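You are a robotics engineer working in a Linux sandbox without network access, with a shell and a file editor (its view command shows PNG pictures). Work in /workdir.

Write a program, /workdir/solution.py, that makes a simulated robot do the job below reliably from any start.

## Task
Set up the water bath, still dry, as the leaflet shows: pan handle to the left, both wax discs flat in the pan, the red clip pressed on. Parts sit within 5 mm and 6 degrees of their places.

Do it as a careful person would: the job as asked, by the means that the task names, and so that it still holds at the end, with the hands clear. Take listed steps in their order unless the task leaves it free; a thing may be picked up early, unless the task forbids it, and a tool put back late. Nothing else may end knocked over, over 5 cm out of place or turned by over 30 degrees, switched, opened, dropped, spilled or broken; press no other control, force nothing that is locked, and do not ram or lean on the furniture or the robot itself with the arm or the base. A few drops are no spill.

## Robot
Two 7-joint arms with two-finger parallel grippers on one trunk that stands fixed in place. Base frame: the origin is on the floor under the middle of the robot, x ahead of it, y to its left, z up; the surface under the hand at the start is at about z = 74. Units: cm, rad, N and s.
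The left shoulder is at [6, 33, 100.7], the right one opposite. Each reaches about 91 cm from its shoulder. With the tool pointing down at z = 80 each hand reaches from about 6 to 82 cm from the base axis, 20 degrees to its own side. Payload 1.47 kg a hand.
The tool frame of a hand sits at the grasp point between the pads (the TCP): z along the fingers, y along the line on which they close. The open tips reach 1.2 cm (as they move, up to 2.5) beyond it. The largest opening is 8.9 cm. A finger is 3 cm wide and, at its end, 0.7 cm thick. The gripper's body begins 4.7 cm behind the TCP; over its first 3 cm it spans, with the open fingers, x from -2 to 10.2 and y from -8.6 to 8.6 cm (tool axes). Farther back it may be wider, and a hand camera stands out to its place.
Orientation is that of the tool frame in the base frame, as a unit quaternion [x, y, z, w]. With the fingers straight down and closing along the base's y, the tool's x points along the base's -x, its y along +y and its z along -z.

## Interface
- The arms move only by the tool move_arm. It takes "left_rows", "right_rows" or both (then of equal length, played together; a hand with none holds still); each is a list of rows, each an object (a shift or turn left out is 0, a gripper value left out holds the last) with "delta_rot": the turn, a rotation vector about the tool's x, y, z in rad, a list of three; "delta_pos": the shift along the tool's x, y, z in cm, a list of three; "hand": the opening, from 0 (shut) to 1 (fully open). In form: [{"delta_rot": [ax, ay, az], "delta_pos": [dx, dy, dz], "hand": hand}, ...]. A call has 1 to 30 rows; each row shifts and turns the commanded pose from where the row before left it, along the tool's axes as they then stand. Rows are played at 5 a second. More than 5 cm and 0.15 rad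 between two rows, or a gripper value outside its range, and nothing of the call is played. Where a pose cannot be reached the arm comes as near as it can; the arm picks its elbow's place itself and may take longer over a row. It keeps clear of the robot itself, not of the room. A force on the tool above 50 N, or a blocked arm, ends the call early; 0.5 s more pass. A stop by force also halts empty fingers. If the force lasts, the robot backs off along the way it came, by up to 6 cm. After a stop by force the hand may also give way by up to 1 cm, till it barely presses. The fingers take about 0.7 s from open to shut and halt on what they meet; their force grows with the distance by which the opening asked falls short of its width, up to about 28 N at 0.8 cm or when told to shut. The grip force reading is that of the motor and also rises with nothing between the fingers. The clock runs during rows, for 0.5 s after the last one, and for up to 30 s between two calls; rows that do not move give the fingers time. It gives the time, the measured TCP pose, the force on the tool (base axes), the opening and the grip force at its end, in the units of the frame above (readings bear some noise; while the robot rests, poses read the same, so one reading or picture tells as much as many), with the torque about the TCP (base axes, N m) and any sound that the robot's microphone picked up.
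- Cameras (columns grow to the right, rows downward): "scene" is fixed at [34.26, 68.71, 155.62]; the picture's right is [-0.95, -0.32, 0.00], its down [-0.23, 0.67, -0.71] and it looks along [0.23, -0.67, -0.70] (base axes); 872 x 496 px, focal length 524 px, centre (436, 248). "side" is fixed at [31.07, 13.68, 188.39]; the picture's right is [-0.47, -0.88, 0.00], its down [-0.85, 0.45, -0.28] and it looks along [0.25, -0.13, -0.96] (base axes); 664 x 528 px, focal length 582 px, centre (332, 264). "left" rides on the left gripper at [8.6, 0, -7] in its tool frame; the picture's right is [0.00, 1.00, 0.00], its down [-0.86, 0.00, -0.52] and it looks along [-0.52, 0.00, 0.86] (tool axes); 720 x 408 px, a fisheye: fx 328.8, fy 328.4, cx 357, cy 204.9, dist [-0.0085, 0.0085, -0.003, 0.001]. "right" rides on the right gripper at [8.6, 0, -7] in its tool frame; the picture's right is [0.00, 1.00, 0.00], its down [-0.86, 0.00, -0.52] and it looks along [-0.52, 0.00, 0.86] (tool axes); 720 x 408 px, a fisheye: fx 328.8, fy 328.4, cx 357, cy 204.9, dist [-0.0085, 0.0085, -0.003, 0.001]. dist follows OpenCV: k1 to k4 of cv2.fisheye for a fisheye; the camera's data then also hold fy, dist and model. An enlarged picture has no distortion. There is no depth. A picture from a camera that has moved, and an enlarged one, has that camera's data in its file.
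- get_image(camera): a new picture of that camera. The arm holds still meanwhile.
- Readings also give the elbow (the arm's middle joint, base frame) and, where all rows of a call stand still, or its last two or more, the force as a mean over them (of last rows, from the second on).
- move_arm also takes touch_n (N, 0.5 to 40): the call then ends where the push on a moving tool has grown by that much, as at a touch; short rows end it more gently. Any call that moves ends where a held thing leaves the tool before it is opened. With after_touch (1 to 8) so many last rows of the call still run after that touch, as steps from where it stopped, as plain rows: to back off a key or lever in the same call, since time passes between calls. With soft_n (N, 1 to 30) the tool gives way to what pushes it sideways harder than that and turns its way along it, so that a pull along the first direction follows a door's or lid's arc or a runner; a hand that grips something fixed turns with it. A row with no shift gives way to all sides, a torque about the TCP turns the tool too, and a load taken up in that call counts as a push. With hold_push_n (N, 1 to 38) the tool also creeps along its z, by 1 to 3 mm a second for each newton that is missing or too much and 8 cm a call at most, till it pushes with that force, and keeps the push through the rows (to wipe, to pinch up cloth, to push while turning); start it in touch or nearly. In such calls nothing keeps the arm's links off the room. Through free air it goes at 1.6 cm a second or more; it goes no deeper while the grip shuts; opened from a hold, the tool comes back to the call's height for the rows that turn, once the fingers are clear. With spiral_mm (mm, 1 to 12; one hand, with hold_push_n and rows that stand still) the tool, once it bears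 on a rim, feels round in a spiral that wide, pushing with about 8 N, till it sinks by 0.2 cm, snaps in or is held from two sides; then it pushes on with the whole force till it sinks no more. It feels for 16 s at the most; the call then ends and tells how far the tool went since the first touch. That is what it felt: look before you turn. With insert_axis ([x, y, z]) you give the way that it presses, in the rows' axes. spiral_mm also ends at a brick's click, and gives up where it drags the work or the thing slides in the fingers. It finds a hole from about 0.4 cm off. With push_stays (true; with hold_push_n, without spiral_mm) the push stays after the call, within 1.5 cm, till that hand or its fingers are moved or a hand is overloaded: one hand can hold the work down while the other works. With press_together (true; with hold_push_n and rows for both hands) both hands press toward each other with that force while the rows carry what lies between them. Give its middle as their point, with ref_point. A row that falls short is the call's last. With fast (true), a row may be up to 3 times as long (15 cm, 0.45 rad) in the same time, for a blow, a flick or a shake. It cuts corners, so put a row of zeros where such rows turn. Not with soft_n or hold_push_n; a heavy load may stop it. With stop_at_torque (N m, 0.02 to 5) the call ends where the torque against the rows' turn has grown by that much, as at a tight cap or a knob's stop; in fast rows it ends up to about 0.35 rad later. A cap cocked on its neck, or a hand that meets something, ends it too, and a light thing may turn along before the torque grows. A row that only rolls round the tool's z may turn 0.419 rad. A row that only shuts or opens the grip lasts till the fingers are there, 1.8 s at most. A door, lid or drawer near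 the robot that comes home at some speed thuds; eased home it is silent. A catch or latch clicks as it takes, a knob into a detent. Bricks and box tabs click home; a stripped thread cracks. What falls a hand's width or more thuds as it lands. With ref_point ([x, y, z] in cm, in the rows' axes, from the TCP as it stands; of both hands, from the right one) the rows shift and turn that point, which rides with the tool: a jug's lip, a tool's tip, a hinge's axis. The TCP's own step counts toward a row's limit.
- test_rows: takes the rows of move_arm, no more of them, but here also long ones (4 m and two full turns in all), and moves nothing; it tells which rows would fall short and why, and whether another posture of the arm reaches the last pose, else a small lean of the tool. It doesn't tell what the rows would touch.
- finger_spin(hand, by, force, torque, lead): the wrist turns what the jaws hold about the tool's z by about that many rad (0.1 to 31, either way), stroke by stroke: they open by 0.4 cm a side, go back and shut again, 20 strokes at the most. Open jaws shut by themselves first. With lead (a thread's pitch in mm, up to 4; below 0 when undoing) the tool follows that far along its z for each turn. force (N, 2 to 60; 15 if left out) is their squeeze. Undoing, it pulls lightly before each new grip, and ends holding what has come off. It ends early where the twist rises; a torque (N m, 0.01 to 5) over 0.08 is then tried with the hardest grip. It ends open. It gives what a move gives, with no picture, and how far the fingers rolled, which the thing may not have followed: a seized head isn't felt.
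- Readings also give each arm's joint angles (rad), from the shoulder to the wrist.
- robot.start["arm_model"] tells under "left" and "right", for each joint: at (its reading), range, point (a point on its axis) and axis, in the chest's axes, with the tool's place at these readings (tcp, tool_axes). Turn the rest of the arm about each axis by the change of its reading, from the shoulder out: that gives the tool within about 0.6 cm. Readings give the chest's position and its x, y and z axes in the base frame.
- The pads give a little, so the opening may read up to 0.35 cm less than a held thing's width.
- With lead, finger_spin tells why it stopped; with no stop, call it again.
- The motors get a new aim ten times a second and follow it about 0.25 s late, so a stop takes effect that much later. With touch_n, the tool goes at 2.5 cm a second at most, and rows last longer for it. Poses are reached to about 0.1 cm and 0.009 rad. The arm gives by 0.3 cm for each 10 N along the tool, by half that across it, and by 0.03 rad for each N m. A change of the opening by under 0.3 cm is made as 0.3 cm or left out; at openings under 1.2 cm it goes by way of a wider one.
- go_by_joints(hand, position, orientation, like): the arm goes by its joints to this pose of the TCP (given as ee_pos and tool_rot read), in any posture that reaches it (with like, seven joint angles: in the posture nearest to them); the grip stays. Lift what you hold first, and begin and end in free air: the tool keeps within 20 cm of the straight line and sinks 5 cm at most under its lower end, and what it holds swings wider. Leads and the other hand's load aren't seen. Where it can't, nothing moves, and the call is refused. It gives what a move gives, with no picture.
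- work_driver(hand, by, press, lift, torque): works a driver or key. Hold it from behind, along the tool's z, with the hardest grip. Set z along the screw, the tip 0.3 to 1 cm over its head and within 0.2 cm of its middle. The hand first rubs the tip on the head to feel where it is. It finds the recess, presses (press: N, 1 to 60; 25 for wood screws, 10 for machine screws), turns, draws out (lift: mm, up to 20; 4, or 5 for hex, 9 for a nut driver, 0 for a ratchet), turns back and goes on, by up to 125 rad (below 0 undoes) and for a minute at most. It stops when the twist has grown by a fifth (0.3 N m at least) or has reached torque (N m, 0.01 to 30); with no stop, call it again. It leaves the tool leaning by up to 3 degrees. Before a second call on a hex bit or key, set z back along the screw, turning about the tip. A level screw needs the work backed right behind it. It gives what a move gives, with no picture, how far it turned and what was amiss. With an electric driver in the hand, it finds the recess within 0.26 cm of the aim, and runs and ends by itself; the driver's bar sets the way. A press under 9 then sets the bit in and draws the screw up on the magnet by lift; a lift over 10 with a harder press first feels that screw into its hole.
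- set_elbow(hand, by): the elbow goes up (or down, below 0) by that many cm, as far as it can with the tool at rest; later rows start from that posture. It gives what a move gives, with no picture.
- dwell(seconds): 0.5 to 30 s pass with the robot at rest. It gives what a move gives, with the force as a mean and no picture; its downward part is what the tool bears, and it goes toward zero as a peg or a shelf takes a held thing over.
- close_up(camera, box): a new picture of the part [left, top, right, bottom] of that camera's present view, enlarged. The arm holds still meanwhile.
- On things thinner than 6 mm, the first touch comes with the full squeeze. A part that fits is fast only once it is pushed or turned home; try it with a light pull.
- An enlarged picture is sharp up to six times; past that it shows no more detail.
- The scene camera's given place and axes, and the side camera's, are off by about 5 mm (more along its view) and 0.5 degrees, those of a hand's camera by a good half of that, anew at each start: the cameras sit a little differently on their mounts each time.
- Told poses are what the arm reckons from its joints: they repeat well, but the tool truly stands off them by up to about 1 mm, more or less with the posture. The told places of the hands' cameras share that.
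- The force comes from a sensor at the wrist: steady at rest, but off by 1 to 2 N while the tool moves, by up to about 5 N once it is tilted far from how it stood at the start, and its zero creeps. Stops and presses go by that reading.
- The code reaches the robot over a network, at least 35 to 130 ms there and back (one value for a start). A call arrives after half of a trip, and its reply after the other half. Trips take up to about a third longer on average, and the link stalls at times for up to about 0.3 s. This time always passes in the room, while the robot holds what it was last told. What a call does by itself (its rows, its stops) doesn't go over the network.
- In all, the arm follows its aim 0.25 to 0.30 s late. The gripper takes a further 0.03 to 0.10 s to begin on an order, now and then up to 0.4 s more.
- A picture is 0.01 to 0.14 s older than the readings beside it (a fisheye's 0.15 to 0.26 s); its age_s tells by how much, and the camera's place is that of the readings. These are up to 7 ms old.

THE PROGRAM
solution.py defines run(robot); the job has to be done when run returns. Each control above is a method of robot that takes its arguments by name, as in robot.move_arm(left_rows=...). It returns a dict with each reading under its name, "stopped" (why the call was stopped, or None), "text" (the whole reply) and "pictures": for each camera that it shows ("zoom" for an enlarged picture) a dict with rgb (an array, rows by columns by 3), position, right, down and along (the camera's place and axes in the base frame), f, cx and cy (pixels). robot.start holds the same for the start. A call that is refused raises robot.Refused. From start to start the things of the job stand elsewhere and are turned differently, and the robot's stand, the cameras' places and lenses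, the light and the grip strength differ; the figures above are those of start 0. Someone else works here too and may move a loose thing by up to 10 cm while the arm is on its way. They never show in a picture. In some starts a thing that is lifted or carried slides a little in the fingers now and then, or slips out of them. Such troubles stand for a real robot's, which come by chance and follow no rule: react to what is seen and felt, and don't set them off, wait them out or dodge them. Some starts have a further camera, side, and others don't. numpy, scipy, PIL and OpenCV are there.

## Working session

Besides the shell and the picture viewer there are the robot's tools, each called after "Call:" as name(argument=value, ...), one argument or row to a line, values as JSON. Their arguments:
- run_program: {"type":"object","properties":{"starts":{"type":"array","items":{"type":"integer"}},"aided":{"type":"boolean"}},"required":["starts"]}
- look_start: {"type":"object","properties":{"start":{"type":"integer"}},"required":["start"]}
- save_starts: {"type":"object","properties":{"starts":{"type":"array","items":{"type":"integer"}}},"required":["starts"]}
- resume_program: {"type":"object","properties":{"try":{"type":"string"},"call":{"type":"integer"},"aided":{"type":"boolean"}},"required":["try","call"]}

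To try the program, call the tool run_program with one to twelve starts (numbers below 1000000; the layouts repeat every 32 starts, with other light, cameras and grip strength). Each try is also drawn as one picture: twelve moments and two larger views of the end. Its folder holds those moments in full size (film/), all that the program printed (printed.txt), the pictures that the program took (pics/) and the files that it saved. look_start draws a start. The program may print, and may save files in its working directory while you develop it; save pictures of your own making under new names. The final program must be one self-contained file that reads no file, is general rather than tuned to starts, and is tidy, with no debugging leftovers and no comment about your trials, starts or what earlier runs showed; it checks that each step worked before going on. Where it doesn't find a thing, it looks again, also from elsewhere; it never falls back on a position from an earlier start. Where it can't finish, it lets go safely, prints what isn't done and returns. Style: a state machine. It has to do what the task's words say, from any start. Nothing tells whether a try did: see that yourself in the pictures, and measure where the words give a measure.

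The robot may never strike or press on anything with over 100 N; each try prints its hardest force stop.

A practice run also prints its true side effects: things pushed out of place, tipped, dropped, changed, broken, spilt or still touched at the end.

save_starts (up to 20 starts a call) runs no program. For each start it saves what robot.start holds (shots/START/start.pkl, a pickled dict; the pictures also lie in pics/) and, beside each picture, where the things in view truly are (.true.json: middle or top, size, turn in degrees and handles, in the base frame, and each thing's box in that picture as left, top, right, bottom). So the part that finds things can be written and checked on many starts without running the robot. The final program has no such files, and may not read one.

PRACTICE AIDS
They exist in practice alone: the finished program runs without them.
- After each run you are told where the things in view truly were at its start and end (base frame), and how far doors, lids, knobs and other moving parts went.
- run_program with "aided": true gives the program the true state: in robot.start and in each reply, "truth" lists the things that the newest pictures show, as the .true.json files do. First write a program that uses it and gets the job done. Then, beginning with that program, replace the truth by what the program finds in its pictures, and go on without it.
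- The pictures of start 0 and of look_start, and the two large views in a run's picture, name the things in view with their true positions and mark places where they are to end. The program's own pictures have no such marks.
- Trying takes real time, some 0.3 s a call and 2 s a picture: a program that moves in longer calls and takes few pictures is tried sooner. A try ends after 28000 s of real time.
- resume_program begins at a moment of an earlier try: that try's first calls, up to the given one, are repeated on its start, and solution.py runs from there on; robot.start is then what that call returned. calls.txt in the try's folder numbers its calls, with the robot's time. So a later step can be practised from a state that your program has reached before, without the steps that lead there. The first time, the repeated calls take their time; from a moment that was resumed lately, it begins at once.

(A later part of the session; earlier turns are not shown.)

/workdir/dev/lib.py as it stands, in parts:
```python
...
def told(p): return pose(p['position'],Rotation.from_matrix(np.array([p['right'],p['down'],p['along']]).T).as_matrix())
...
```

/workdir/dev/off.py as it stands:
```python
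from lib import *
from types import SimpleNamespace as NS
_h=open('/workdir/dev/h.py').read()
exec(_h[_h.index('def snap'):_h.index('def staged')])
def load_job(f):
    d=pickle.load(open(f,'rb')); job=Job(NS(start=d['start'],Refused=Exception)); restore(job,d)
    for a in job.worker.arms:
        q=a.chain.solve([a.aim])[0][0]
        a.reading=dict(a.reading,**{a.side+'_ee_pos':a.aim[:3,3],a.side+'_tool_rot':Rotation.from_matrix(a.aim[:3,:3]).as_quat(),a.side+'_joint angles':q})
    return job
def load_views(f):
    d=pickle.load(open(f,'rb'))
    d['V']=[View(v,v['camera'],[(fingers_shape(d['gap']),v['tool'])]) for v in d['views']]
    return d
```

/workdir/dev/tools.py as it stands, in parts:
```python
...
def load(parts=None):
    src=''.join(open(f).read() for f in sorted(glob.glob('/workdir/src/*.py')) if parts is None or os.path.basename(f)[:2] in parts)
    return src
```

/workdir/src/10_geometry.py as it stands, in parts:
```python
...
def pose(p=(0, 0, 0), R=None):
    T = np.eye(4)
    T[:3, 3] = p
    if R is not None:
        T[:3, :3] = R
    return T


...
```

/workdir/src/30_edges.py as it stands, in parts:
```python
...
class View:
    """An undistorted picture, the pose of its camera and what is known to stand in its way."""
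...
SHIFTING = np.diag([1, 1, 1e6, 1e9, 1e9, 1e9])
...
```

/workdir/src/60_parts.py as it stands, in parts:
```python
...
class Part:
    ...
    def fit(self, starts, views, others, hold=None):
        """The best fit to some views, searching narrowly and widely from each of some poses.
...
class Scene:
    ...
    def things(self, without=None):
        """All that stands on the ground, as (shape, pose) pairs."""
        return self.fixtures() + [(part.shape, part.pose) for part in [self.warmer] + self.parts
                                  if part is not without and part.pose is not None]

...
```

View /workdir/tmp/ov.png

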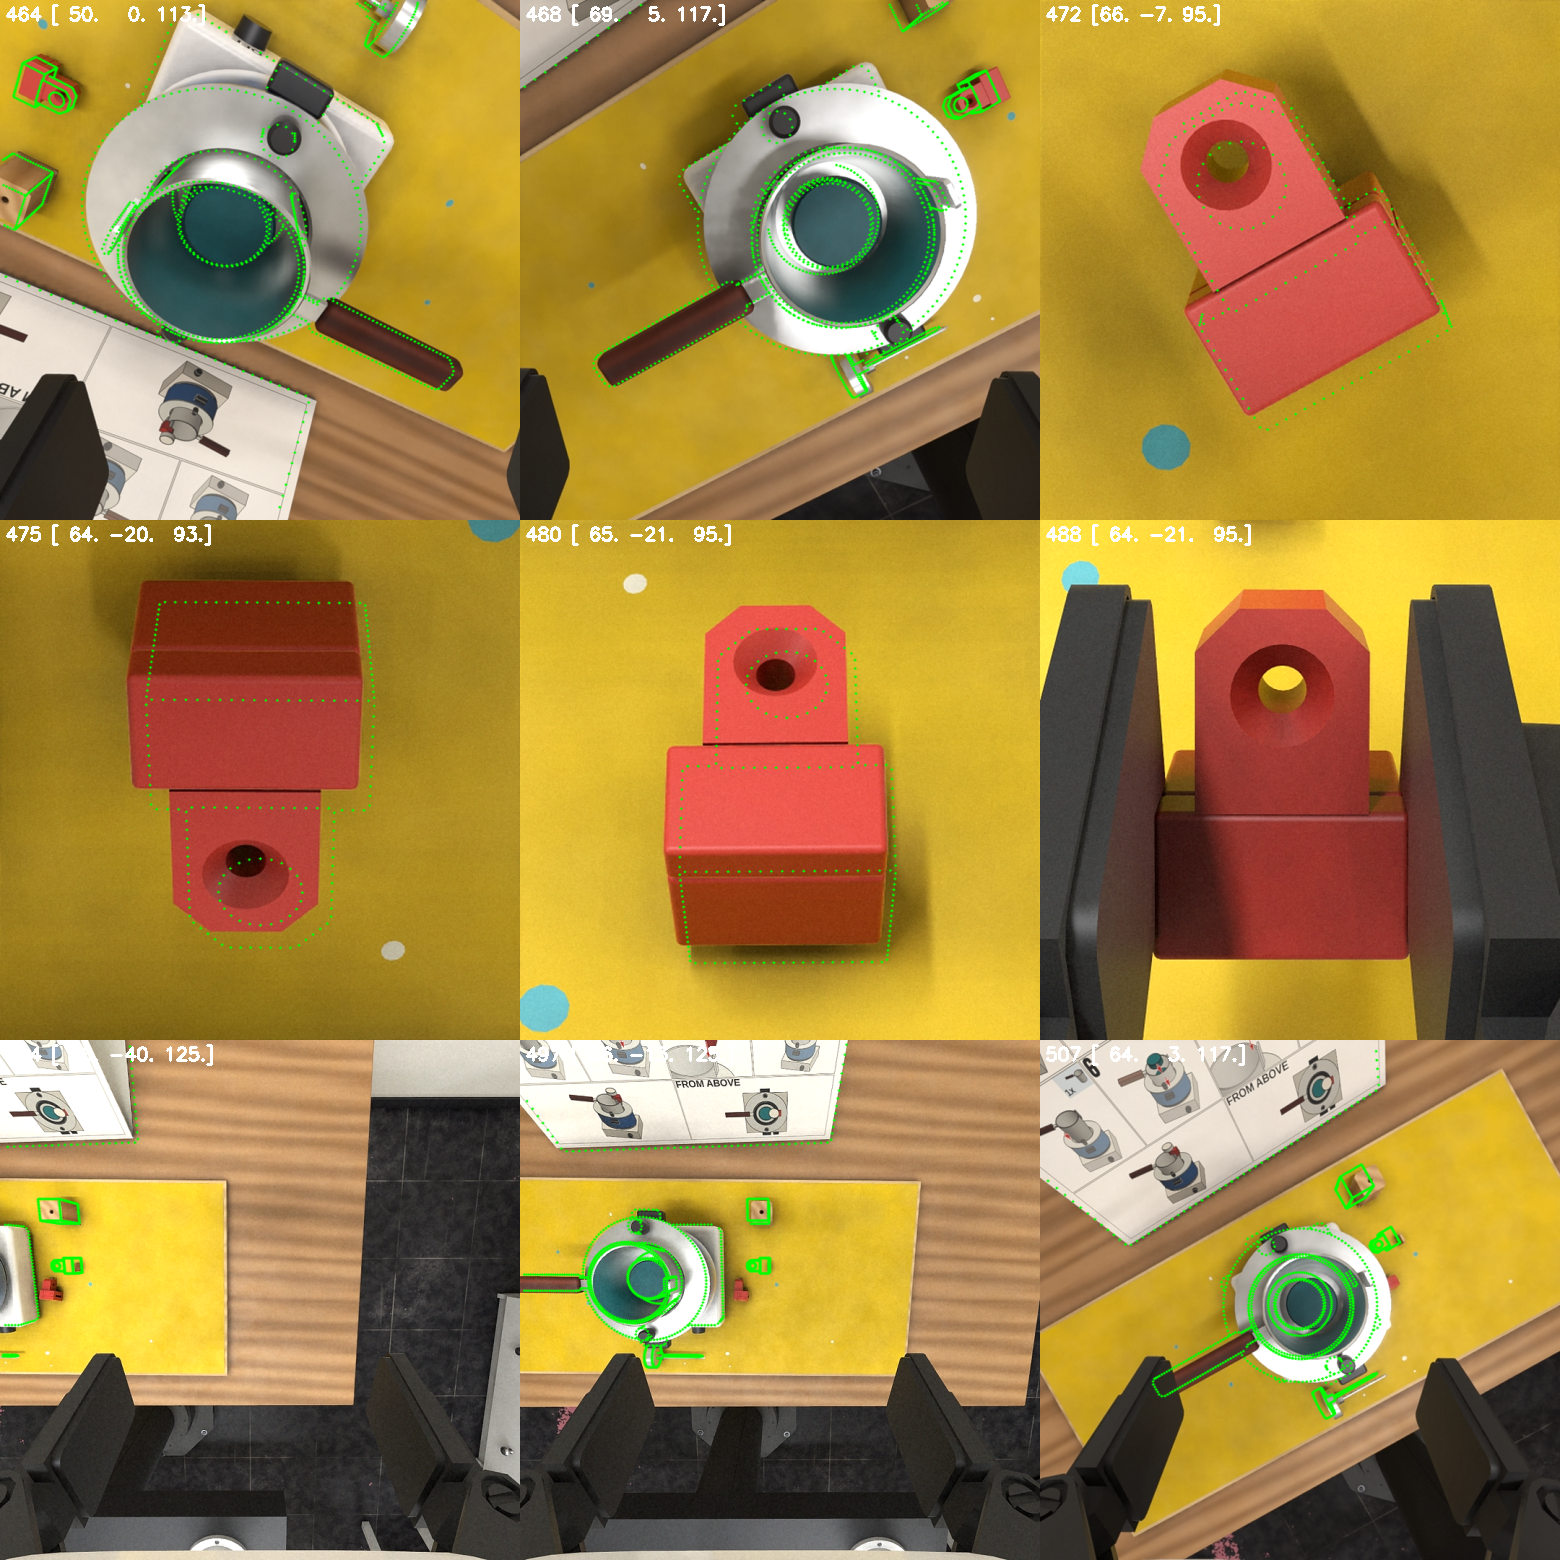

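```bash
cd /workdir && cat > tmp/a.py <<'E'
import sys; sys.path.insert(0,'/workdir/dev')
from off import *
from PIL import Image
d='runs/039_start9'; job=load_job(d+'/s428_PICK.pkl'); sc=job.scene
print(sc.collar.pose[:3,3],sc.pan.pose[:3,3],sc.pot.pose[:3,3])
for n,side in ((464,0),(468,0),(497,1),(504,0),(507,0),(510,0),(517,0),(531,1)):
    j=json.load(open(f'{d}/pics/{int(n):03d}_zoom.json')); j['rgb']=np.array(Image.open(f'{d}/pics/{int(n):03d}_zoom.png').convert('RGB'))
    T=told(j); v=View(j,T@job.worker.arms[side].camera_error)
    for p in (sc.collar,sc.pan,sc.warmer):
        f=p.fit([p.pose],[v],sc.things(p),SHIFTING); print(n,p.name,(f.pose-p.pose)[:3,3],round(f.score,2),f.count,end=' | ')
    print()
E
python3 tmp/a.py
```

```text
[62.996  3.129 86.512] [63.02   3.105 83.212] [62.942  3.294 81.043]
464 collar [ 0.057  0.029 -0.   ] 0.78 161 | 464 pan [-0.004  0.034 -0.   ] 0.79 501 | 464 warmer [ 0.042  0.14  -0.   ] 0.84 42 | 
468 collar [ 0.052 -0.038 -0.   ] 0.81 160 | 468 pan [-0.001 -0.03  -0.   ] 0.83 514 | 468 warmer [ 0.014  0.053 -0.   ] 0.83 24 | 
497 collar [-0.543 -0.67  -0.   ] 0.83 207 | 497 pan [-0.607 -0.689  0.   ] 0.76 454 | 497 warmer [-0.621 -0.551  0.   ] 0.72 77 | 
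504 collar [-0.404 -0.725 -0.   ] 0.87 152 | 504 pan [-0.448 -0.726 -0.   ] 0.76 486 | 504 warmer [-0.367 -0.698 -0.   ] 0.87 34 | 
507 collar [-0.377 -0.735 -0.   ] 0.74 164 | 507 pan [-0.42  -0.744 -0.   ] 0.7 489 | 507 warmer [-0.484 -0.717 -0.   ] 0.47 19 | 
510 collar [-0.434 -0.762 -0.   ] 0.75 178 | 510 pan [-0.477 -0.764 -0.   ] 0.66 494 | 510 warmer [-0.497 -0.655 -0.   ] 0.78 39 | 
517 collar [-0.429 -0.663 -0.   ] 0.86 155 | 517 pan [-0.473 -0.662 -0.   ] 0.72 455 | 517 warmer [-0.442 -0.68  -0.   ] 0.87 54 | 
531 collar [-0.528 -0.684 -0.   ] 0.8 217 | 531 pan [-0.578 -0.676  0.   ] 0.75 419 | 531 warmer [-0.636 -0.626 -0.   ] 0.67 68 | 
```

```bash
cd /workdir && grep -n "" runs/039_start13/dev.txt | sed -n '/CHECK lower/,$p' | sed -n 1,90p | cut -c1-230
```

```text
102:#261 t486 w537 cpu47 CHECK lower wax disc
103:  #271 inspect lower wax disc 0.74 [0.72 0.76] 246 d [ 0.02  0.01 -0.07 -0.    0.    0.  ] at [58.5  12.49 75.35] tilt 0.0 hd -0.0
104:#271 t511 w553 cpu48 PLAN lower wax disc
105:  plan True 0.6 r w5.18 g6.8 c0.0 sl8 at[58.34 12.33 78.11] cam45 -> r w5.18 g5.9 c0.4 sl8 at[67.83 -2.1  93.72] cam30
106:#271 t511 w554 cpu49 PICK lower wax disc
107:  #276 glance lower wax disc 0.82 [0.82] 125 d [ 0.03  0.   -0.    0.   -0.   -0.  ] at [58.54 12.5  75.35] tilt 0.0 hd -0.0
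108:  #283 measure_grip lower wax disc 0.85 [0.85] 120 d [ 0.1  -0.   -0.07 -0.03 -0.27 -0.  ] at [57.92 11.93 81.25] tilt 0.2 hd 0.2
109:#283 t536 w572 cpu50 CARRY lower wax disc
110:  #286 measure_grip lower wax disc 0.77 [0.77] 120 d [ 0.    0.   -0.   -0.03 -0.1  -0.  ] at [68.12 -1.92 93.92] tilt 0.2 hd -14.9
111:  #288 glance pan 0.81 [0.81] 341 d [-0.   -0.01 -0.   -0.   -0.   -0.  ] at [68.1  -1.95 83.25] tilt 0.0 hd -91.0
112:#289 t544 w582 cpu50 PLACE lower wax disc
113:#292 t552 w589 cpu50 CHECK lower wax disc
114:  #299 inspect lower wax disc 0.88 [0.86 0.91] 228 d [-0.38  0.85 -0.07 -0.08  0.18 -0.  ] at [67.62 -1.2  83.54] tilt 0.0 hd -14.9
115:  err [-0.79 -0.42 -0.07] [0.89 0.  ]
116:#299 t560 w595 cpu51 CHOOSE lower wax disc
117:#299 t560 w595 cpu51 CHECK upper wax disc
118:  #306 inspect upper wax disc 0.82 [0.83 0.81] 254 d [0.04 0.09 0.03 0.03 0.02 0.  ] at [71.11 14.14 75.33] tilt 0.0 hd -179.9
119:#306 t574 w604 cpu52 PLAN upper wax disc
120:  plan True 3.2 l w5.18 g6.8 c1.0 sl8 at[71.11 14.38 78.09] cam90 -> l w5.18 g5.9 c2.0 sl8 at[67.92 -1.78 93.72] cam120
121:#306 t574 w605 cpu52 PICK upper wax disc
122:  #309 glance upper wax disc 0.82 [0.82] 128 d [ 0.01 -0.01 -0.   -0.    0.    0.  ] at [71.11 14.13 75.33] tilt 0.0 hd -179.9
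123:  #317 measure_grip upper wax disc 0.76 [0.76] 113 d [ 0.05 -0.    0.02 -0.17 -0.17  0.02] at [71.17 16.16 89.14] tilt 0.2 hd 179.9
124:#317 t595 w621 cpu53 CARRY upper wax disc
125:  #320 measure_grip upper wax disc 0.77 [0.77] 113 d [-0.    0.    0.    0.07 -0.03 -0.01] at [68.07 -1.92 93.97] tilt 0.2 hd -150.4
126:  #322 glance pan 0.63 [0.63] 328 d [-0.08 -0.02 -0.   -0.   -0.    0.  ] at [68.02 -1.97 83.25] tilt 0.0 hd -91.0
127:#323 t602 w629 cpu54 PLACE upper wax disc
128:#326 t610 w635 cpu54 CHECK upper wax disc
129:  #332 inspect upper wax disc 0.79 [0.75 0.83] 232 d [ 0.07  0.11 -0.09  0.22 -0.32  0.  ] at [68.06 -1.9  85.11] tilt 0.0 hd -149.9
130:  err [-0.1   0.06 -0.09] [0.15 0.  ]
131:#332 t620 w643 cpu55 CHOOSE upper wax disc
132:#332 t620 w643 cpu55 NUDGE upper wax disc
133:  !! Trouble('the right hand finds no free way') [(array([-0.3 ,  0.19, -0.04,  1.4 ,  0.01,  1.55, -0.34]), array([ 56., -50., 111.]))]
134:#333 t626 w646 cpu56 RECOVER upper wax disc
135:#334 t627 w646 cpu56 SURVEY upper wax disc
136:  leaf True cal [(np.True_, array([-0.19,  0.35,  0.41,  0.23, -0.22,  0.16])), (np.True_, array([-0.39,  0.01,  0.55, -0.06, -0.04,  0.01]))] []
137:#353 t650 w682 cpu71 REVIEW upper wax disc
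138:  #360 inspect collar 0.87 [0.89 0.86] 317 d [-0.1   0.01  0.   -0.   -0.   -0.03] at [68.01 -1.98 86.4 ] tilt 0.0 hd 89.8
139:  #367 inspect pan 0.78 [0.81 0.75] 980 d [-0.    0.01 -0.09  0.    0.   -0.16] at [68.02 -1.96 83.17] tilt 0.0 hd -91.2
140:  #373 inspect upper wax disc 0.77 [0.73 0.8 ] 236 d [-0.    0.01  0.04 -0.    0.    0.  ] at [68.06 -1.89 85.15] tilt 0.0 hd -149.9
141:#373 t693 w708 cpu74 CHOOSE upper wax disc
142:#373 t693 w708 cpu74 NUDGE upper wax disc
143:  !! Trouble('the right hand finds no free way') [(array([-0.3 ,  0.2 , -0.03,  1.39,  0.01,  1.55, -0.34]), array([ 56., -50., 111.]))]
144:#374 t699 w712 cpu74 RECOVER upper wax disc
145:#375 t700 w712 cpu74 SURVEY upper wax disc
146:  leaf True cal [(np.True_, array([-0.19,  0.35,  0.41,  0.23, -0.22,  0.16])), (np.True_, array([-0.39,  0.01,  0.55, -0.06, -0.04,  0.01]))] []
147:#394 t724 w746 cpu90 REVIEW upper wax disc
148:  #401 inspect collar 0.85 [0.87 0.83] 320 d [ 0.   -0.01 -0.01  0.   -0.    0.  ] at [68.01 -1.99 86.39] tilt 0.0 hd 89.8
149:  #407 inspect pan 0.8 [0.79 0.81] 987 d [ 0.   -0.02 -0.03  0.   -0.    0.05] at [68.02 -1.98 83.14] tilt 0.0 hd -91.1
150:  #413 inspect upper wax disc 0.73 [0.76 0.7 ] 237 d [ 0.01  0.02  0.    0.   -0.    0.  ] at [68.06 -1.88 85.16] tilt 0.0 hd -149.9
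151:#413 t765 w771 cpu92 CHOOSE upper wax disc
152:#413 t765 w771 cpu92 NUDGE upper wax disc
153:#413 t765 w771 cpu93 CHOOSE upper wax disc
154:#413 t765 w772 cpu93 CHECK clip
155:  #419 inspect pan 0.78 [0.76 0.81] 999 d [ 0.02 -0.    0.    0.   -0.   -0.05] at [68.04 -1.98 83.14] tilt 0.0 hd -91.2
156:  #426 inspect clip 0.86 [0.85 0.87] 444 d [ 0.03  0.02  0.02 -0.   -0.   -0.08] at [ 64.16 -13.03  75.35] tilt 0.0 hd -6.4
157:#426 t791 w789 cpu95 PLAN clip
158:  plan True 2.4 r w3.28 g4.9 c0.1 sl30 at[ 64.17 -12.97  78.83] cam84 -> r w3.28 g4.0 c0.1 sl30 at[68.03 -5.65 95.28] cam-1
159:#426 t791 w789 cpu95 PICK clip
160:  #430 glance clip 0.89 [0.89] 146 d [-0.01 -0.01 -0.   -0.   -0.   -0.1 ] at [ 64.15 -13.05  75.35] tilt 0.0 hd -6.5
161:  #437 measure_grip clip 0.86 [0.86] 152 d [ 0.17  0.05 -0.04  0.36  0.63  0.75] at [ 63.8  -15.97  80.47] tilt 0.9 hd -5.8
162:#437 t811 w805 cpu95 CARRY clip
163:  #440 measure_grip clip 0.89 [0.89] 155 d [ 0.   -0.02  0.01 -0.35 -0.12 -0.37] at [68.03 -5.56 95.08] tilt 0.2 hd -91.2
164:  #442 glance pan 0.84 [0.84] 341 d [ 0.05  0.02 -0.    0.    0.   -0.  ] at [68.09 -1.95 83.14] tilt 0.0 hd -91.2
165:#443 t821 w818 cpu96 ALIGN clip
166:  #450 watch clip 0.84 [0.84 0.84] 188 d [ 0.07  0.02  0.13 -1.31 -0.09  0.01] spread 0.379 [array([ 60.,  22., 109.]), array([ 60.,  22., 109.])]
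167:  #450 watch pan 0.86 [0.86 0.86] 523 d [-0.06  0.03  0.07 -0.   -0.    0.12] spread 0.031 
168:#451 t834 w832 cpu97 PLACE clip
169:   #452 move_arm stop: stopped in row 17 (right hand): touch [] [-0.4 -0.3  0.9]
170:   #455 move_arm stop: stopped in row 7 (right hand): touch [] [-0.5 -0.4  0.7]
171:   #458 move_arm stop: stopped in row 7 (right hand): touch [] [-0.5 -0.4  0.6]
172:   #461 move_arm stop: stopped in row 8 (right hand): touch [] [-0.7 -0.4 -0.1]
173:   #464 move_arm stop: stopped in row 7 (right hand): touch [] [-0.3 -0.5  0.6]
174:   #467 move_arm stop: stopped in row 20 (right hand): touch [] [-0.6 -0.3  1.2]
175:#470 t862 w876 cpu97 CHECK clip
176:  #476 inspect clip 0.88 [0.88 0.87] 421 d [ 0.02 -0.    0.1  -3.4   1.91 -0.57] at [67.97 -5.69 91.95] tilt 3.8 hd -91.5
177:  err [ 0.09 -0.    0.1 ] [0.13 3.8 ]
178:#476 t869 w883 cpu98 PRESS clip
179:   #479 move_arm stop: stopped in row 8 (right hand): touch [] [-0.7 -0.5  0.1]
180:   #488 move_arm stop:  ['heard: snap'] [-3.  -3.3 21.7]
181:#493 t893 w919 cpu98 REVIEW clip
182:  #500 inspect collar 0.87 [0.88 0.86] 330 d [ 0.08  0.08  0.04 -0.   -0.    0.15] at [68.1  -1.91 86.42] tilt 0.0 hd 90.0
183:  #507 inspect pan 0.76 [0.77 0.76] 826 d [ 0.05 -0.01  0.07  0.   -0.   -0.72] at [68.09 -1.94 83.27] tilt 0.0 hd -91.8
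184:  #514 inspect upper wax disc 0.78 [0.8  0.76] 233 d [ 0.06 -0.    0.06  0.   -0.   -0.  ] at [68.12 -1.88 85.22] tilt 0.0 hd -149.9
185:  #520 inspect clip 0.87 [0.89 0.85] 390 d [ 0.    0.05 -0.12  0.    0.   -1.14] at [67.97 -5.64 91.83] tilt 0.0 hd -92.2
186:#520 t927 w947 cpu102 CHOOSE clip
187:#520 t927 w947 cpu102 CHECK thermometer
188:  #526 inspect thermometer 0.76 [0.81 0.7 ] 328 d [ 0.09  0.03  0.02  0.92 -0.01 -0.32] at [ 58.98 -25.15  77.26] tilt 90.4 hd 177.0
189:#526 t940 w956 cpu102 PLAN thermometer
190:  plan True 1.7 r w3.78 g5.4 c0.2 sl36 at[ 58.87 -26.05  78.7 ] cam92 -> r w3.78 g4.5 c0.8 sl55 at[67.94 -6.25 95.92] cam-92
191:#526 t940 w956 cpu102 PICK thermometer
```

```bash
cd /workdir && cut -c1-250 runs/039_start16/dev.txt | sed -n 1,30p; echo; grep -n "" runs/039_start15/dev.txt | sed -n '/PICK therm/,$p' | tail -n +6 | cut -c1-250 | grep -A14 -B6 "cannot look" | head -60
```

```text
#0 t0 w0 cpu0 START 
#2 t6 w4 cpu0 SURVEY 
  #37 inspect warmer 0.59 [0.62 0.56] 404 d [-0.01  0.05  0.04  0.   -0.    0.29] at [63.01  3.09 75.44] tilt 0.0 hd -90.0
  leaf True cal [(np.True_, array([-0.04,  0.17, -0.01, -0.01, -0.02,  0.01])), (np.True_, array([-0.16,  0.24,  0.22,  0.28,  0.09,  0.07]))] []
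#37 t58 w66 cpu10 REVIEW 
#37 t58 w66 cpu10 CHOOSE 
#37 t58 w76 cpu12 CHECK thermometer
  #43 inspect thermometer 0.77 [0.81 0.73] 320 d [ 0.06 -0.13  0.05 -5.09 -1.65 -0.96] at [74.   -5.9  77.28] tilt 90.3 hd 16.7
#43 t71 w88 cpu13 PLAN thermometer
  plan False 4.4 r w1.22 g2.8 c1.2 sl16 at[73.01 -5.56 80.26] cam18 -> r w1.22 g1.9 c0.2 sl0 at[ 51.32 -10.23  80.43] cam45
#43 t71 w114 cpu18 PICK thermometer
  #47 glance thermometer 0.87 [0.87] 132 d [-0.04 -0.04  0.   -0.    0.    0.12] at [73.96 -5.94 77.28] tilt 90.3 hd 16.9
  #54 measure_grip thermometer 0.87 [0.87] 108 d [-0.03  0.22  0.01  3.43 -0.    0.55] at [72.49 -6.24 83.1 ] tilt 93.9 hd 4.0
#54 t92 w132 cpu19 SET_DOWN thermometer
  !! Trouble('there is no place to set the thermometer down') [(array([ 0.25,  0.75,  0.2 ,  1.37, -0.24,  0.77,  0.21]), array([71.48, -6.02, 86.02]))]
#54 t92 w139 cpu23 RECOVER thermometer
  !! Trouble('there is no place to set the thermometer down') [(array([ 0.25,  0.66,  0.22,  1.23, -0.2 ,  1.  ,  0.18]), array([71.48, -6.02, 96.02]))]
#56 t100 w159 cpu27 RECOVER thermometer
  !! Trouble('there is no place to set the thermometer down') [(array([ 0.26,  0.65,  0.23,  1.13, -0.19,  1.11,  0.17]), array([ 71.41,  -6.13, 100.08]))]
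#58 t107 w171 cpu31 RECOVER thermometer
  !! Trouble('there is no place to set the thermometer down') [(array([ 0.26,  0.65,  0.23,  1.13, -0.19,  1.11,  0.17]), array([ 71.42,  -6.16, 100.04]))]
#60 t112 w181 cpu34 RECOVER thermometer
  !! Trouble('there is no place to set the thermometer down') [(array([ 0.26,  0.65,  0.23,  1.13, -0.19,  1.11,  0.17]), array([ 71.42,  -6.16, 100.04]))]
#62 t117 w191 cpu38 RECOVER thermometer
  !! Trouble('there is no place to set the thermometer down') [(array([ 0.26,  0.65,  0.23,  1.13, -0.19,  1.11,  0.17]), array([ 71.42,  -6.16, 100.04]))]
#64 t123 w200 cpu41 RECOVER thermometer
  !! Trouble('there is no place to set the thermometer down') [(array([ 0.26,  0.65,  0.23,  1.13, -0.19,  1.11,  0.17]), array([ 71.42,  -6.15, 100.04]))]
#66 t128 w211 cpu45 FINISH thermometer
   #70 move_arm stop: stopped in row 15 (right hand): touch [] [ 0.4 -0.1  0.5]
  * FINAL pot:NO tri:NO col:NO pan:NO low:NO upp:NO cli:NO the:NO

172:#446 t829 w841 cpu75 CARRY thermometer
173:  #449 measure_grip thermometer 0.8 [0.8] 144 d [-0.09  0.07  0.06  0.21 -2.07 -0.33] at [ 62.7   -9.59 102.96] tilt 2.2 hd -45.4
174:  #451 glance clip 0.78 [0.78] 223 d [-0.01 -0.07 -0.   -0.   -0.   -0.  ] at [ 62.88 -10.52  91.79] tilt 0.0 hd -90.5
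175:  #454 measure_grip thermometer 0.77 [0.77] 144 d [ 0.03  0.01 -0.02  0.03 -0.04 -0.04] at [ 62.93  -9.73 103.05] tilt 0.3 hd -45.5
176:  #456 glance clip 0.79 [0.79] 227 d [ 0.01 -0.02  0.   -0.   -0.   -0.  ] at [ 62.89 -10.55  91.79] tilt 0.0 hd -90.5
177:#457 t843 w860 cpu76 ALIGN thermometer
178:  !! Trouble('the left hand cannot look at the thermometer') [(array([ 0.77,  0.58, -0.03,  1.29, -0.94,  1.59, -1.21]), array([ 62.23,  -8.49, 103.81]))]
179:#457 t843 w860 cpu76 RECOVER thermometer
180:   #462 move_arm stop: stopped in row 12 (right hand): touch [] [-0.2 -1.   0.8]
181:#464 t859 w878 cpu77 SURVEY thermometer
182:  leaf True cal [(np.True_, array([ 0.08,  0.08,  0.39, -0.01, -0.09, -0.16])), (np.True_, array([ 0.17,  0.33,  0.03, -0.08,  0.17, -0.06]))] []
183:#484 t887 w921 cpu94 REVIEW thermometer
184:  #491 inspect collar 0.63 [0.48 0.77] 325 d [-0.13 -0.05  0.09  0.    0.   -0.56] at [62.83 -6.83 86.47] tilt 0.0 hd 89.2
185:  #498 inspect pan 0.71 [0.68 0.73] 870 d [-0.12 -0.02  0.07 -0.    0.   -0.09] at [62.78 -6.78 83.19] tilt 0.0 hd -90.6
186:  #504 inspect upper wax disc 0.81 [0.79 0.83] 236 d [-0.07  0.05  0.05 -0.    0.    0.  ] at [62.78 -6.79 85.2 ] tilt 0.0 hd -0.2
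187:  #512 inspect clip 0.84 [0.83 0.85] 469 d [-0.02  0.1  -0.01  0.   -0.   -0.46] at [ 62.86 -10.44  91.78] tilt 0.0 hd -91.0
188:#512 t950 w964 cpu98 CHOOSE thermometer
189:#512 t950 w964 cpu98 CHECK thermometer
190:  #519 inspect thermometer 0.75 [0.71 0.79] 329 d [0.04 0.02 0.03 0.88 0.89 0.15] at [59.53 15.16 77.29] tilt 90.7 hd -126.1
191:#519 t966 w974 cpu99 PLAN thermometer
192:  plan True 1.9 r w3.78 g5.4 c0.2 sl28 at[58.89 15.42 78.7 ] cam-50 -> r w3.78 g4.5 c1.2 sl65 at[62.18 -8.36 95.6 ] cam119
--
194:  #523 glance thermometer 0.72 [0.72] 158 d [ 0.07 -0.01 -0.   -0.    0.    0.01] at [59.59 15.15 77.29] tilt 90.7 hd -126.1
195:  #530 measure_grip thermometer 0.77 [0.77] 154 d [-0.09  0.04 -0.09  0.   -1.03 -0.01] at [57.1 16.3 82.6] tilt 91.4 hd -117.3
196:#530 t989 w991 cpu100 CARRY thermometer
197:  #534 measure_grip thermometer 0.83 [0.83] 148 d [ 0.04 -0.02 -0.04 -0.11 -0.29  0.26] at [ 62.9   -9.72 103.06] tilt 0.3 hd -45.7
198:  #536 glance clip 0.77 [0.77] 181 d [ 0.05 -0.11  0.   -0.   -0.   -0.  ] at [ 62.91 -10.56  91.78] tilt 0.0 hd -91.0
199:#537 t1001 w1003 cpu101 ALIGN thermometer
200:  !! Trouble('the left hand cannot look at the thermometer') [(array([ 0.66,  0.65,  0.2 ,  1.28, -1.19,  1.74, -1.1 ]), array([ 62.2 ,  -8.37, 103.69]))]
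201:#537 t1001 w1004 cpu101 RECOVER thermometer
202:   #543 move_arm stop: stopped in row 13 (right hand): touch [] [-0.1 -0.5  0.1]
203:#545 t1021 w1021 cpu101 SURVEY thermometer
204:  leaf True cal [(np.True_, array([ 0.08,  0.08,  0.39, -0.01, -0.09, -0.16])), (np.True_, array([ 0.17,  0.33,  0.03, -0.08,  0.17, -0.06]))] []
205:#564 t1047 w1046 cpu110 REVIEW thermometer
206:  #571 inspect collar 0.71 [0.62 0.8 ] 331 d [ 0.    0.01 -0.02 -0.   -0.    0.42] at [62.84 -6.82 86.45] tilt 0.0 hd 89.7
207:  #578 inspect pan 0.69 [0.68 0.7 ] 872 d [ 0.02  0.02  0.01 -0.   -0.    0.  ] at [62.8  -6.76 83.2 ] tilt 0.0 hd -90.6
208:  #584 inspect upper wax disc 0.79 [0.75 0.82] 233 d [0.   0.01 0.02 0.   0.   0.  ] at [62.78 -6.77 85.22] tilt 0.0 hd -0.2
209:  #592 inspect clip 0.83 [0.82 0.85] 469 d [-0.05  0.11 -0.01 -0.    0.   -0.02] at [ 62.86 -10.45  91.77] tilt 0.0 hd -91.0
210:#592 t1098 w1076 cpu113 CHOOSE thermometer
211:#592 t1098 w1076 cpu113 CHECK thermometer
212:  #599 inspect thermometer 0.72 [0.69 0.75] 329 d [ 0.06  0.03 -0.    1.09  1.1   0.18] at [59.59 15.55 77.26] tilt 90.5 hd -131.4
213:#599 t1114 w1085 cpu114 PLAN thermometer
214:  plan True 2.4 l w3.78 g5.4 c0.5 sl27 at[59.3  16.16 78.67] cam-41 -> l w3.78 g4.5 c1.4 sl65 at[63.28 -8.24 95.59] cam74
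```

```bash
cd /workdir && sed -n '160,230p' runs/039_start18/dev.txt | cut -c1-230; echo; grep -B22 -A3 "catches" runs/039_start20/dev.txt | cut -c1-200 | awk 'NR<8 || NR>18'; grep -A28 "catches" runs/039_start20/dev.txt | tail -14 | cut -c1-200
```

```text
   #424 move_arm stop: stopped in row 4 (right hand): the held thing left the tool; the commanded pose is now the measured one [] [0.3 0.5 0.3]
  !! Trouble('the right arm stopped in row 4 (right hand): the held thing left the tool; the commanded pose is now the measured one') [(array([ 0.28,  0.19, -0.16,  2.23,  0.8 ,  0.68, -1.42]), array([ 54.76, -20.31,  85.32]))]
#424 t799 w759 cpu88 RECOVER clip
#426 t803 w761 cpu88 SURVEY clip
  leaf True cal [(np.True_, array([ 0.22,  0.3 , -0.26,  0.02,  0.15,  0.06])), (np.True_, array([ 0.13, -0.26,  0.08,  0.04,  0.04,  0.06]))] []
#445 t829 w795 cpu105 REVIEW clip
  #453 inspect collar 0.91 [0.91 0.9 ] 336 d [ 0.01  0.01  0.02 -0.    0.    0.04] at [63.15 -6.98 86.36] tilt 0.0 hd 90.3
  #460 inspect pan 0.79 [0.83 0.76] 981 d [-0.01 -0.   -0.03 -0.    0.    0.04] at [63.13 -6.97 83.1 ] tilt 0.0 hd -89.5
  #467 inspect upper wax disc 0.82 [0.8  0.85] 228 d [-0.    0.01  0.   -0.   -0.   -0.  ] at [62.95 -6.92 85.15] tilt 0.0 hd -44.8
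#467 t873 w822 cpu108 CHOOSE clip
#467 t873 w822 cpu108 CHECK clip
  #474 inspect clip 0.44 [0.48 0.41] 453 d [0. 0. 0. 0. 0. 0.] at [ 51.45 -20.8   75.3 ] tilt 1.6 hd 111.1
  !! Lost('the clip is not where it was') [(array([ 0.13,  0.17,  0.15,  2.2 , -0.04,  0.77, -1.26]), array([ 51.4 , -20.15,  84.71]))]
#474 t891 w833 cpu109 RECOVER clip
#475 t894 w834 cpu109 SURVEY clip
  leaf True cal [(np.True_, array([ 0.22,  0.3 , -0.26,  0.02,  0.15,  0.06])), (np.True_, array([ 0.13, -0.26,  0.08,  0.04,  0.04,  0.06]))] []
#494 t922 w873 cpu126 REVIEW clip
  #502 inspect collar 0.88 [0.88 0.87] 336 d [ 0.    0.    0.01 -0.   -0.    0.01] at [63.15 -6.98 86.37] tilt 0.0 hd 90.4
  #509 inspect pan 0.79 [0.83 0.76] 982 d [ 0.01 -0.01  0.02  0.    0.    0.01] at [63.14 -6.98 83.12] tilt 0.0 hd -89.5
  #516 inspect upper wax disc 0.8 [0.78 0.83] 227 d [-0.01 -0.02  0.01  0.   -0.   -0.  ] at [62.95 -6.94 85.16] tilt 0.0 hd -44.8
#516 t967 w903 cpu129 CHOOSE clip
#516 t967 w903 cpu129 CHECK clip
  #523 inspect clip 0.44 [0.47 0.41] 453 d [0. 0. 0. 0. 0. 0.] at [ 51.4  -20.81  75.3 ] tilt 1.5 hd 111.5
  !! Lost('the clip is not where it was') [(array([-0.03,  0.18,  0.31,  2.2 , -0.08,  0.76, -1.23]), array([ 51.36, -20.12,  84.61]))]
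#523 t985 w915 cpu130 RECOVER clip
#524 t988 w917 cpu130 SURVEY clip
  leaf True cal [(np.True_, array([ 0.22,  0.3 , -0.26,  0.02,  0.15,  0.06])), (np.True_, array([ 0.13, -0.26,  0.08,  0.04,  0.04,  0.06]))] []
#544 t1017 w959 cpu150 REVIEW clip
  #552 inspect collar 0.82 [0.82 0.81] 336 d [ 0.01  0.    0.02  0.   -0.   -0.04] at [63.16 -6.98 86.39] tilt 0.0 hd 90.3
  #559 inspect pan 0.81 [0.84 0.77] 983 d [-0.01  0.01  0.01  0.   -0.   -0.  ] at [63.14 -6.97 83.12] tilt 0.0 hd -89.5
  #566 inspect upper wax disc 0.84 [0.81 0.87] 228 d [ 0.01  0.01 -0.01 -0.    0.   -0.  ] at [62.96 -6.93 85.15] tilt 0.0 hd -44.8
#566 t1066 w989 cpu153 CHOOSE clip
#566 t1066 w989 cpu153 CHECK clip
  #573 inspect clip 0.77 [0.76 0.78] 404 d [ 0.03 -0.08  0.23  0.47 -1.07 -0.73] at [ 52.55 -20.4   76.59] tilt 90.2 hd 114.2
#573 t1082 w999 cpu154 PLAN clip
  plan False 1.9 l w3.28 g4.9 c0.5 sl45 at[ 49.9  -21.59  78.29] cam24 -> l w3.28 g4.0 c0.4 sl45 at[ 52.28 -22.97  78.2 ] cam180
#573 t1082 w1001 cpu156 PICK clip
  #577 glance clip 0.81 [0.81] 209 d [-0.04  0.09 -0.    0.    0.    0.59] at [ 52.51 -20.31  76.59] tilt 90.2 hd 114.8
  #584 measure_grip clip 0.89 [0.89] 135 d [ 0.19 -0.04 -0.23 -1.38  0.3  -1.22] at [ 48.66 -21.97  80.59] tilt 90.0 hd 114.8
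#584 t1106 w1018 cpu156 SET_DOWN clip
   #585 move_arm stop: stopped in row 3 (left hand): the held thing left the tool; the commanded pose is now the measured one [] [ 1.  -0.6  0.3]
  !! Trouble('the left arm stopped in row 3 (left hand): the held thing left the tool; the commanded pose is now the measured one') [(array([ 0.97,  1.02,  0.39,  1.09, -1.16,  1.38,  1.89]), array([ 46.18, -23.31,  82.6 ]))]
#585 t1108 w1020 cpu157 RECOVER clip
#587 t1112 w1022 cpu157 SURVEY clip
  leaf True cal [(np.True_, array([ 0.22,  0.3 , -0.26,  0.02,  0.15,  0.06])), (np.True_, array([ 0.13, -0.26,  0.08,  0.04,  0.04,  0.06]))] []
#606 t1139 w1059 cpu177 REVIEW clip
  #613 inspect collar 0.84 [0.86 0.83] 323 d [ 0.05 -0.09  0.04 -0.    0.    0.  ] at [63.21 -7.07 86.43] tilt 0.0 hd 90.3
  #619 inspect pan 0.78 [0.75 0.82] 948 d [ 0.04 -0.1   0.04 -0.    0.    0.03] at [63.18 -7.07 83.16] tilt 0.0 hd -89.5
  #626 inspect upper wax disc 0.87 [0.84 0.9 ] 248 d [ 0.04 -0.1  -0.06 -0.    0.   -0.  ] at [62.99 -7.04 85.09] tilt 0.0 hd -44.8
#626 t1196 w1090 cpu180 CHOOSE clip
#626 t1196 w1090 cpu180 CHECK clip
  #632 inspect clip 0.72 [0.73 0.71] 464 d [-0.02  0.04  0.24  1.37  0.94 -1.2 ] at [ 42.53 -27.46  75.19] tilt 89.8 hd 135.7
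#632 t1209 w1097 cpu181 PLAN clip
  !! Trouble('the clip cannot be grasped where it lies') [(array([-0.32, -0.06,  0.47,  2.53,  0.04,  0.67,  0.64]), array([ 43.92, -27.  ,  83.24]))]
#632 t1209 w1115 cpu199 FINISH clip
  * FINAL pot:0.25/0.0 tri:0.12/0.3 col:0.16/0.4 pan:0.09/0.5 low:0.11/0.0 upp:0.10/0.0 cli:NO the:NO
end #634 t1233 w1127

#393 t720 w745 cpu72 PLACE clip
   #394 move_arm stop: stopped in row 18 (left hand): touch [] [-0.4 -0.4 -0.1]
   #397 move_arm stop: stopped in row 7 (left hand): touch [] [-0.7 -0.6  0.1]
   #400 move_arm stop: stopped in row 6 (left hand): touch [] [-0.2 -0.6  0.2]
   #403 move_arm stop: stopped in row 7 (left hand): touch [] [-0.3 -0.7  0. ]
   #406 move_arm stop: stopped in row 6 (left hand): touch [] [-0.2 -0.6 -0.1]
   #409 move_arm stop: stopped in row 6 (left hand): touch [] [-0.4 -0.3 -0.1]
   #445 move_arm stop: stopped in row 7 (left hand): touch [] [-0.4 -0.4 -0.1]
   #448 move_arm stop: stopped in row 7 (left hand): touch [] [-0.4 -0.3 -0.3]
   #451 move_arm stop: stopped in row 8 (left hand): touch [] [-0.2 -0.7 -0.4]
   #454 move_arm stop: stopped in row 9 (left hand): touch [] [-0.4 -0.9 -0.5]
  !! Trouble('the clip catches on its way down') [(array([ 0.55,  0.48, -0.25,  1.38,  0.29,  1.24,  1.82]), array([62.9 ,  7.48, 98.5 ]))]
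#457 t801 w880 cpu72 RECOVER clip
   #463 move_arm stop: stopped in row 11 (left hand): touch [] [-0.5 -0.7 -0.1]
#465 t824 w911 cpu73 SURVEY clip
  #514 glance clip 0.81 [0.81] 205 d [ 0.02  0.02 -0.   -0.    0.   -0.19] at [50.32 -2.86 75.35] tilt 0.0 hd 44.8
  #521 measure_grip clip 0.78 [0.78] 155 d [ 0.02  0.    0.   -0.07 -0.21 -0.2 ] at [50.37 -2.92 79.83] tilt 0.2 hd 44.3
#521 t929 w1011 cpu96 CARRY clip
  #526 measure_grip clip 0.79 [0.79] 155 d [ 0.01 -0.   -0.01  0.04 -0.09  0.09] at [63.08  8.99 94.94] tilt 0.2 hd -89.5
  #528 glance pan 0.75 [0.75] 397 d [ 0.01 -0.02  0.   -0.   -0.   -0.  ] at [63.1  12.74 83.07] tilt 0.0 hd -89.1
#529 t948 w1036 cpu97 ALIGN clip
  #536 watch clip 0.83 [0.83 0.81] 213 d [ 0.03 -0.05  0.13 -0.68  0.32  0.32] spread 0.044 [array([ 63., -20., 108.]), array([ 49., -16., 108.])]
  #536 watch pan 0.85 [0.87 0.83] 611 d [ 0.01 -0.04  0.2   0.   -0.    0.04] spread 0.015 
#537 t963 w1053 cpu98 PLACE clip
   #538 move_arm stop: stopped in row 28 (left hand): touch [] [-0.6 -0.2  0.2]
#541 t972 w1065 cpu98 CHECK clip
  #548 inspect clip 0.87 [0.88 0.87] 408 d [ 0.02  0.04 -0.02 -3.09 -0.13 -0.54] at [63.2   9.05 91.9 ] tilt 3.2 hd -89.1
  err [-0.01  0.03 -0.02] [0.04 3.22]
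#548 t983 w1071 cpu99 PRESS clip
```

```bash
cd /workdir && sed -n '22,60p' runs/039_start19/dev.txt | cut -c1-230; grep -n "CARRY clip" -A32 runs/039_start20/dev.txt | head -36 | cut -c1-200 | awk 'NR<12'
```

```text
  #67 glance clip 0.83 [0.83] 160 d [-0.   -0.01 -0.    0.    0.    0.39] at [ 74.42 -13.61  75.31] tilt 0.0 hd 156.5
  #74 measure_grip clip 0.79 [0.79] 159 d [ 0.04  0.02 -0.09  0.46  0.07 -0.17] at [ 73.46 -13.07  81.14] tilt 0.4 hd 156.3
#74 t140 w182 cpu21 SET_DOWN clip
   #76 move_arm stop: stopped in row 9 (right hand): touch [] [0.1 0.1 0.2]
#78 t150 w194 cpu21 CHOOSE clip
#78 t150 w195 cpu21 CHECK thermometer
  #85 inspect thermometer 0.69 [0.66 0.72] 337 d [-0.11 -0.35  0.04 -0.16 -0.45 -0.15] at [78.3   9.53 77.24] tilt 91.0 hd -111.9
#85 t159 w202 cpu21 PLAN thermometer
  plan False 2.3 l w0.28 g1.9 c0.3 sl27 at[75.1  11.2  78.85] cam-12 -> l w0.28 g1.0 c0.0 sl20 at[67.03 13.72 78.76] cam90
#85 t159 w207 cpu26 PICK thermometer
  #90 glance thermometer 0.81 [0.81] 132 d [-0.04 -0.02 -0.    0.   -0.    0.11] at [78.26  9.51 77.24] tilt 91.0 hd -111.8
   #92 move_arm stop: stopped in row 12 (left hand): touch [] [ 0.2 -0.3  0.7]
  !! Lost('the fingers met something on their way to the thermometer') [(array([ 0.06,  0.76,  0.2 ,  1.44,  0.35,  0.69, -0.33]), array([73.8 , 13.55, 84.22]))]
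#93 t181 w223 cpu26 RECOVER thermometer
#94 t184 w224 cpu26 SURVEY thermometer
  leaf True cal [(np.True_, array([-0.06,  0.08,  0.08,  0.08, -0.02,  0.19])), (np.True_, array([ 0.19,  0.12, -0.42, -0.1 , -0.1 , -0.2 ]))] []
#113 t209 w261 cpu41 REVIEW thermometer
#113 t209 w261 cpu41 CHOOSE thermometer
#113 t209 w262 cpu42 CHECK thermometer
  #121 inspect thermometer 0.69 [0.7  0.67] 334 d [-0.06 -0.    0.08  0.16  0.57 -0.83] at [78.25  9.55 77.31] tilt 92.3 hd -118.5
#121 t239 w281 cpu43 PLAN thermometer
  plan False 4.1 l w0.28 g1.9 c0.3 sl18 at[74.9  10.66 79.09] cam-20 -> l w0.28 g1.0 c1.9 sl20 at[63.45 10.12 78.76] cam-180
#121 t239 w285 cpu47 PICK thermometer
  #126 glance thermometer 0.77 [0.77] 132 d [-0.02 -0.1  -0.   -0.01  0.   -0.24] at [78.23  9.45 77.31] tilt 92.3 hd -118.7
  #133 measure_grip thermometer 0.87 [0.87] 141 d [ 0.22 -0.01 -0.24  0.08 -1.98 -0.21] at [76.41  9.9  82.85] tilt 90.0 hd -109.6
#133 t268 w309 cpu47 SET_DOWN thermometer
   #138 move_arm stop: stopped in row 11 (left hand): touch [] [ 0.2 -0.1  0.2]
#140 t286 w331 cpu48 CHOOSE thermometer
#140 t286 w331 cpu48 CHECK pot
  #147 inspect pot 0.8 [0.76 0.83] 415 d [ 0.   -0.05 -0.01 -0.   -0.   -0.12] at [71.15 21.77 75.22] tilt 0.0 hd 175.8
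#147 t301 w342 cpu48 PLAN pot
  plan True 0.0 l w0.44 g2.0 c0.0 sl0 at[64.33 20.47 80.94] cam101 -> l w0.44 g1.1 c0.0 sl0 at[66.25  4.83 86.69] cam15
#147 t301 w342 cpu48 PICK pot
  #151 glance pot 0.81 [0.81] 182 d [-0.02 -0.07  0.   -0.   -0.   -0.09] at [71.12 21.7  75.22] tilt 0.0 hd 175.7
  #158 measure_grip pot 0.75 [0.75] 157 d [ 0.1  -0.08 -0.14 -0.32 -0.15 -0.28] at [71.18 21.68 79.46] tilt 0.6 hd 175.5
#158 t317 w358 cpu49 CARRY pot
  #161 measure_grip pot 0.76 [0.76] 156 d [-0.03  0.01  0.03 -0.19  0.01 -0.25] at [68.07 -1.8  82.96] tilt 0.6 hd 89.7
  #163 glance warmer 0.94 [0.94] 57 d [-0.07 -0.12  0.    0.   -0.   -0.  ] at [67.99 -1.98 75.23] tilt 0.0 hd -89.9
#164 t326 w371 cpu50 PLACE pot
149:#378 t692 w705 cpu71 CARRY clip
150-  #382 measure_grip clip 0.77 [0.77] 159 d [-0.    0.    0.   -0.1  -0.04 -0.08] at [63.13  9.13 94.92] tilt 0.1 hd -90.0
151-  #384 glance pan 0.81 [0.81] 357 d [ 0.   -0.05  0.   -0.    0.    0.  ] at [63.07 12.77 83.11] tilt 0.0 hd -89.9
152-#385 t706 w728 cpu72 ALIGN clip
153-  #392 watch clip 0.84 [0.82 0.85] 311 d [ 0.06  0.46 -0.05  0.32  0.25 -0.14] spread 0.044 [array([ 63., -20., 108.]), array([ 63., -17., 114.])]
154-  #392 watch pan 0.84 [0.85 0.82] 587 d [ 0.04  0.03  0.13 -0.   -0.    0.02] spread 0.024 
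155-#393 t720 w745 cpu72 PLACE clip
156-   #394 move_arm stop: stopped in row 18 (left hand): touch [] [-0.4 -0.4 -0.1]
157-   #397 move_arm stop: stopped in row 7 (left hand): touch [] [-0.7 -0.6  0.1]
158-   #400 move_arm stop: stopped in row 6 (left hand): touch [] [-0.2 -0.6  0.2]
159-   #403 move_arm stop: stopped in row 7 (left hand): touch [] [-0.3 -0.7  0. ]
```

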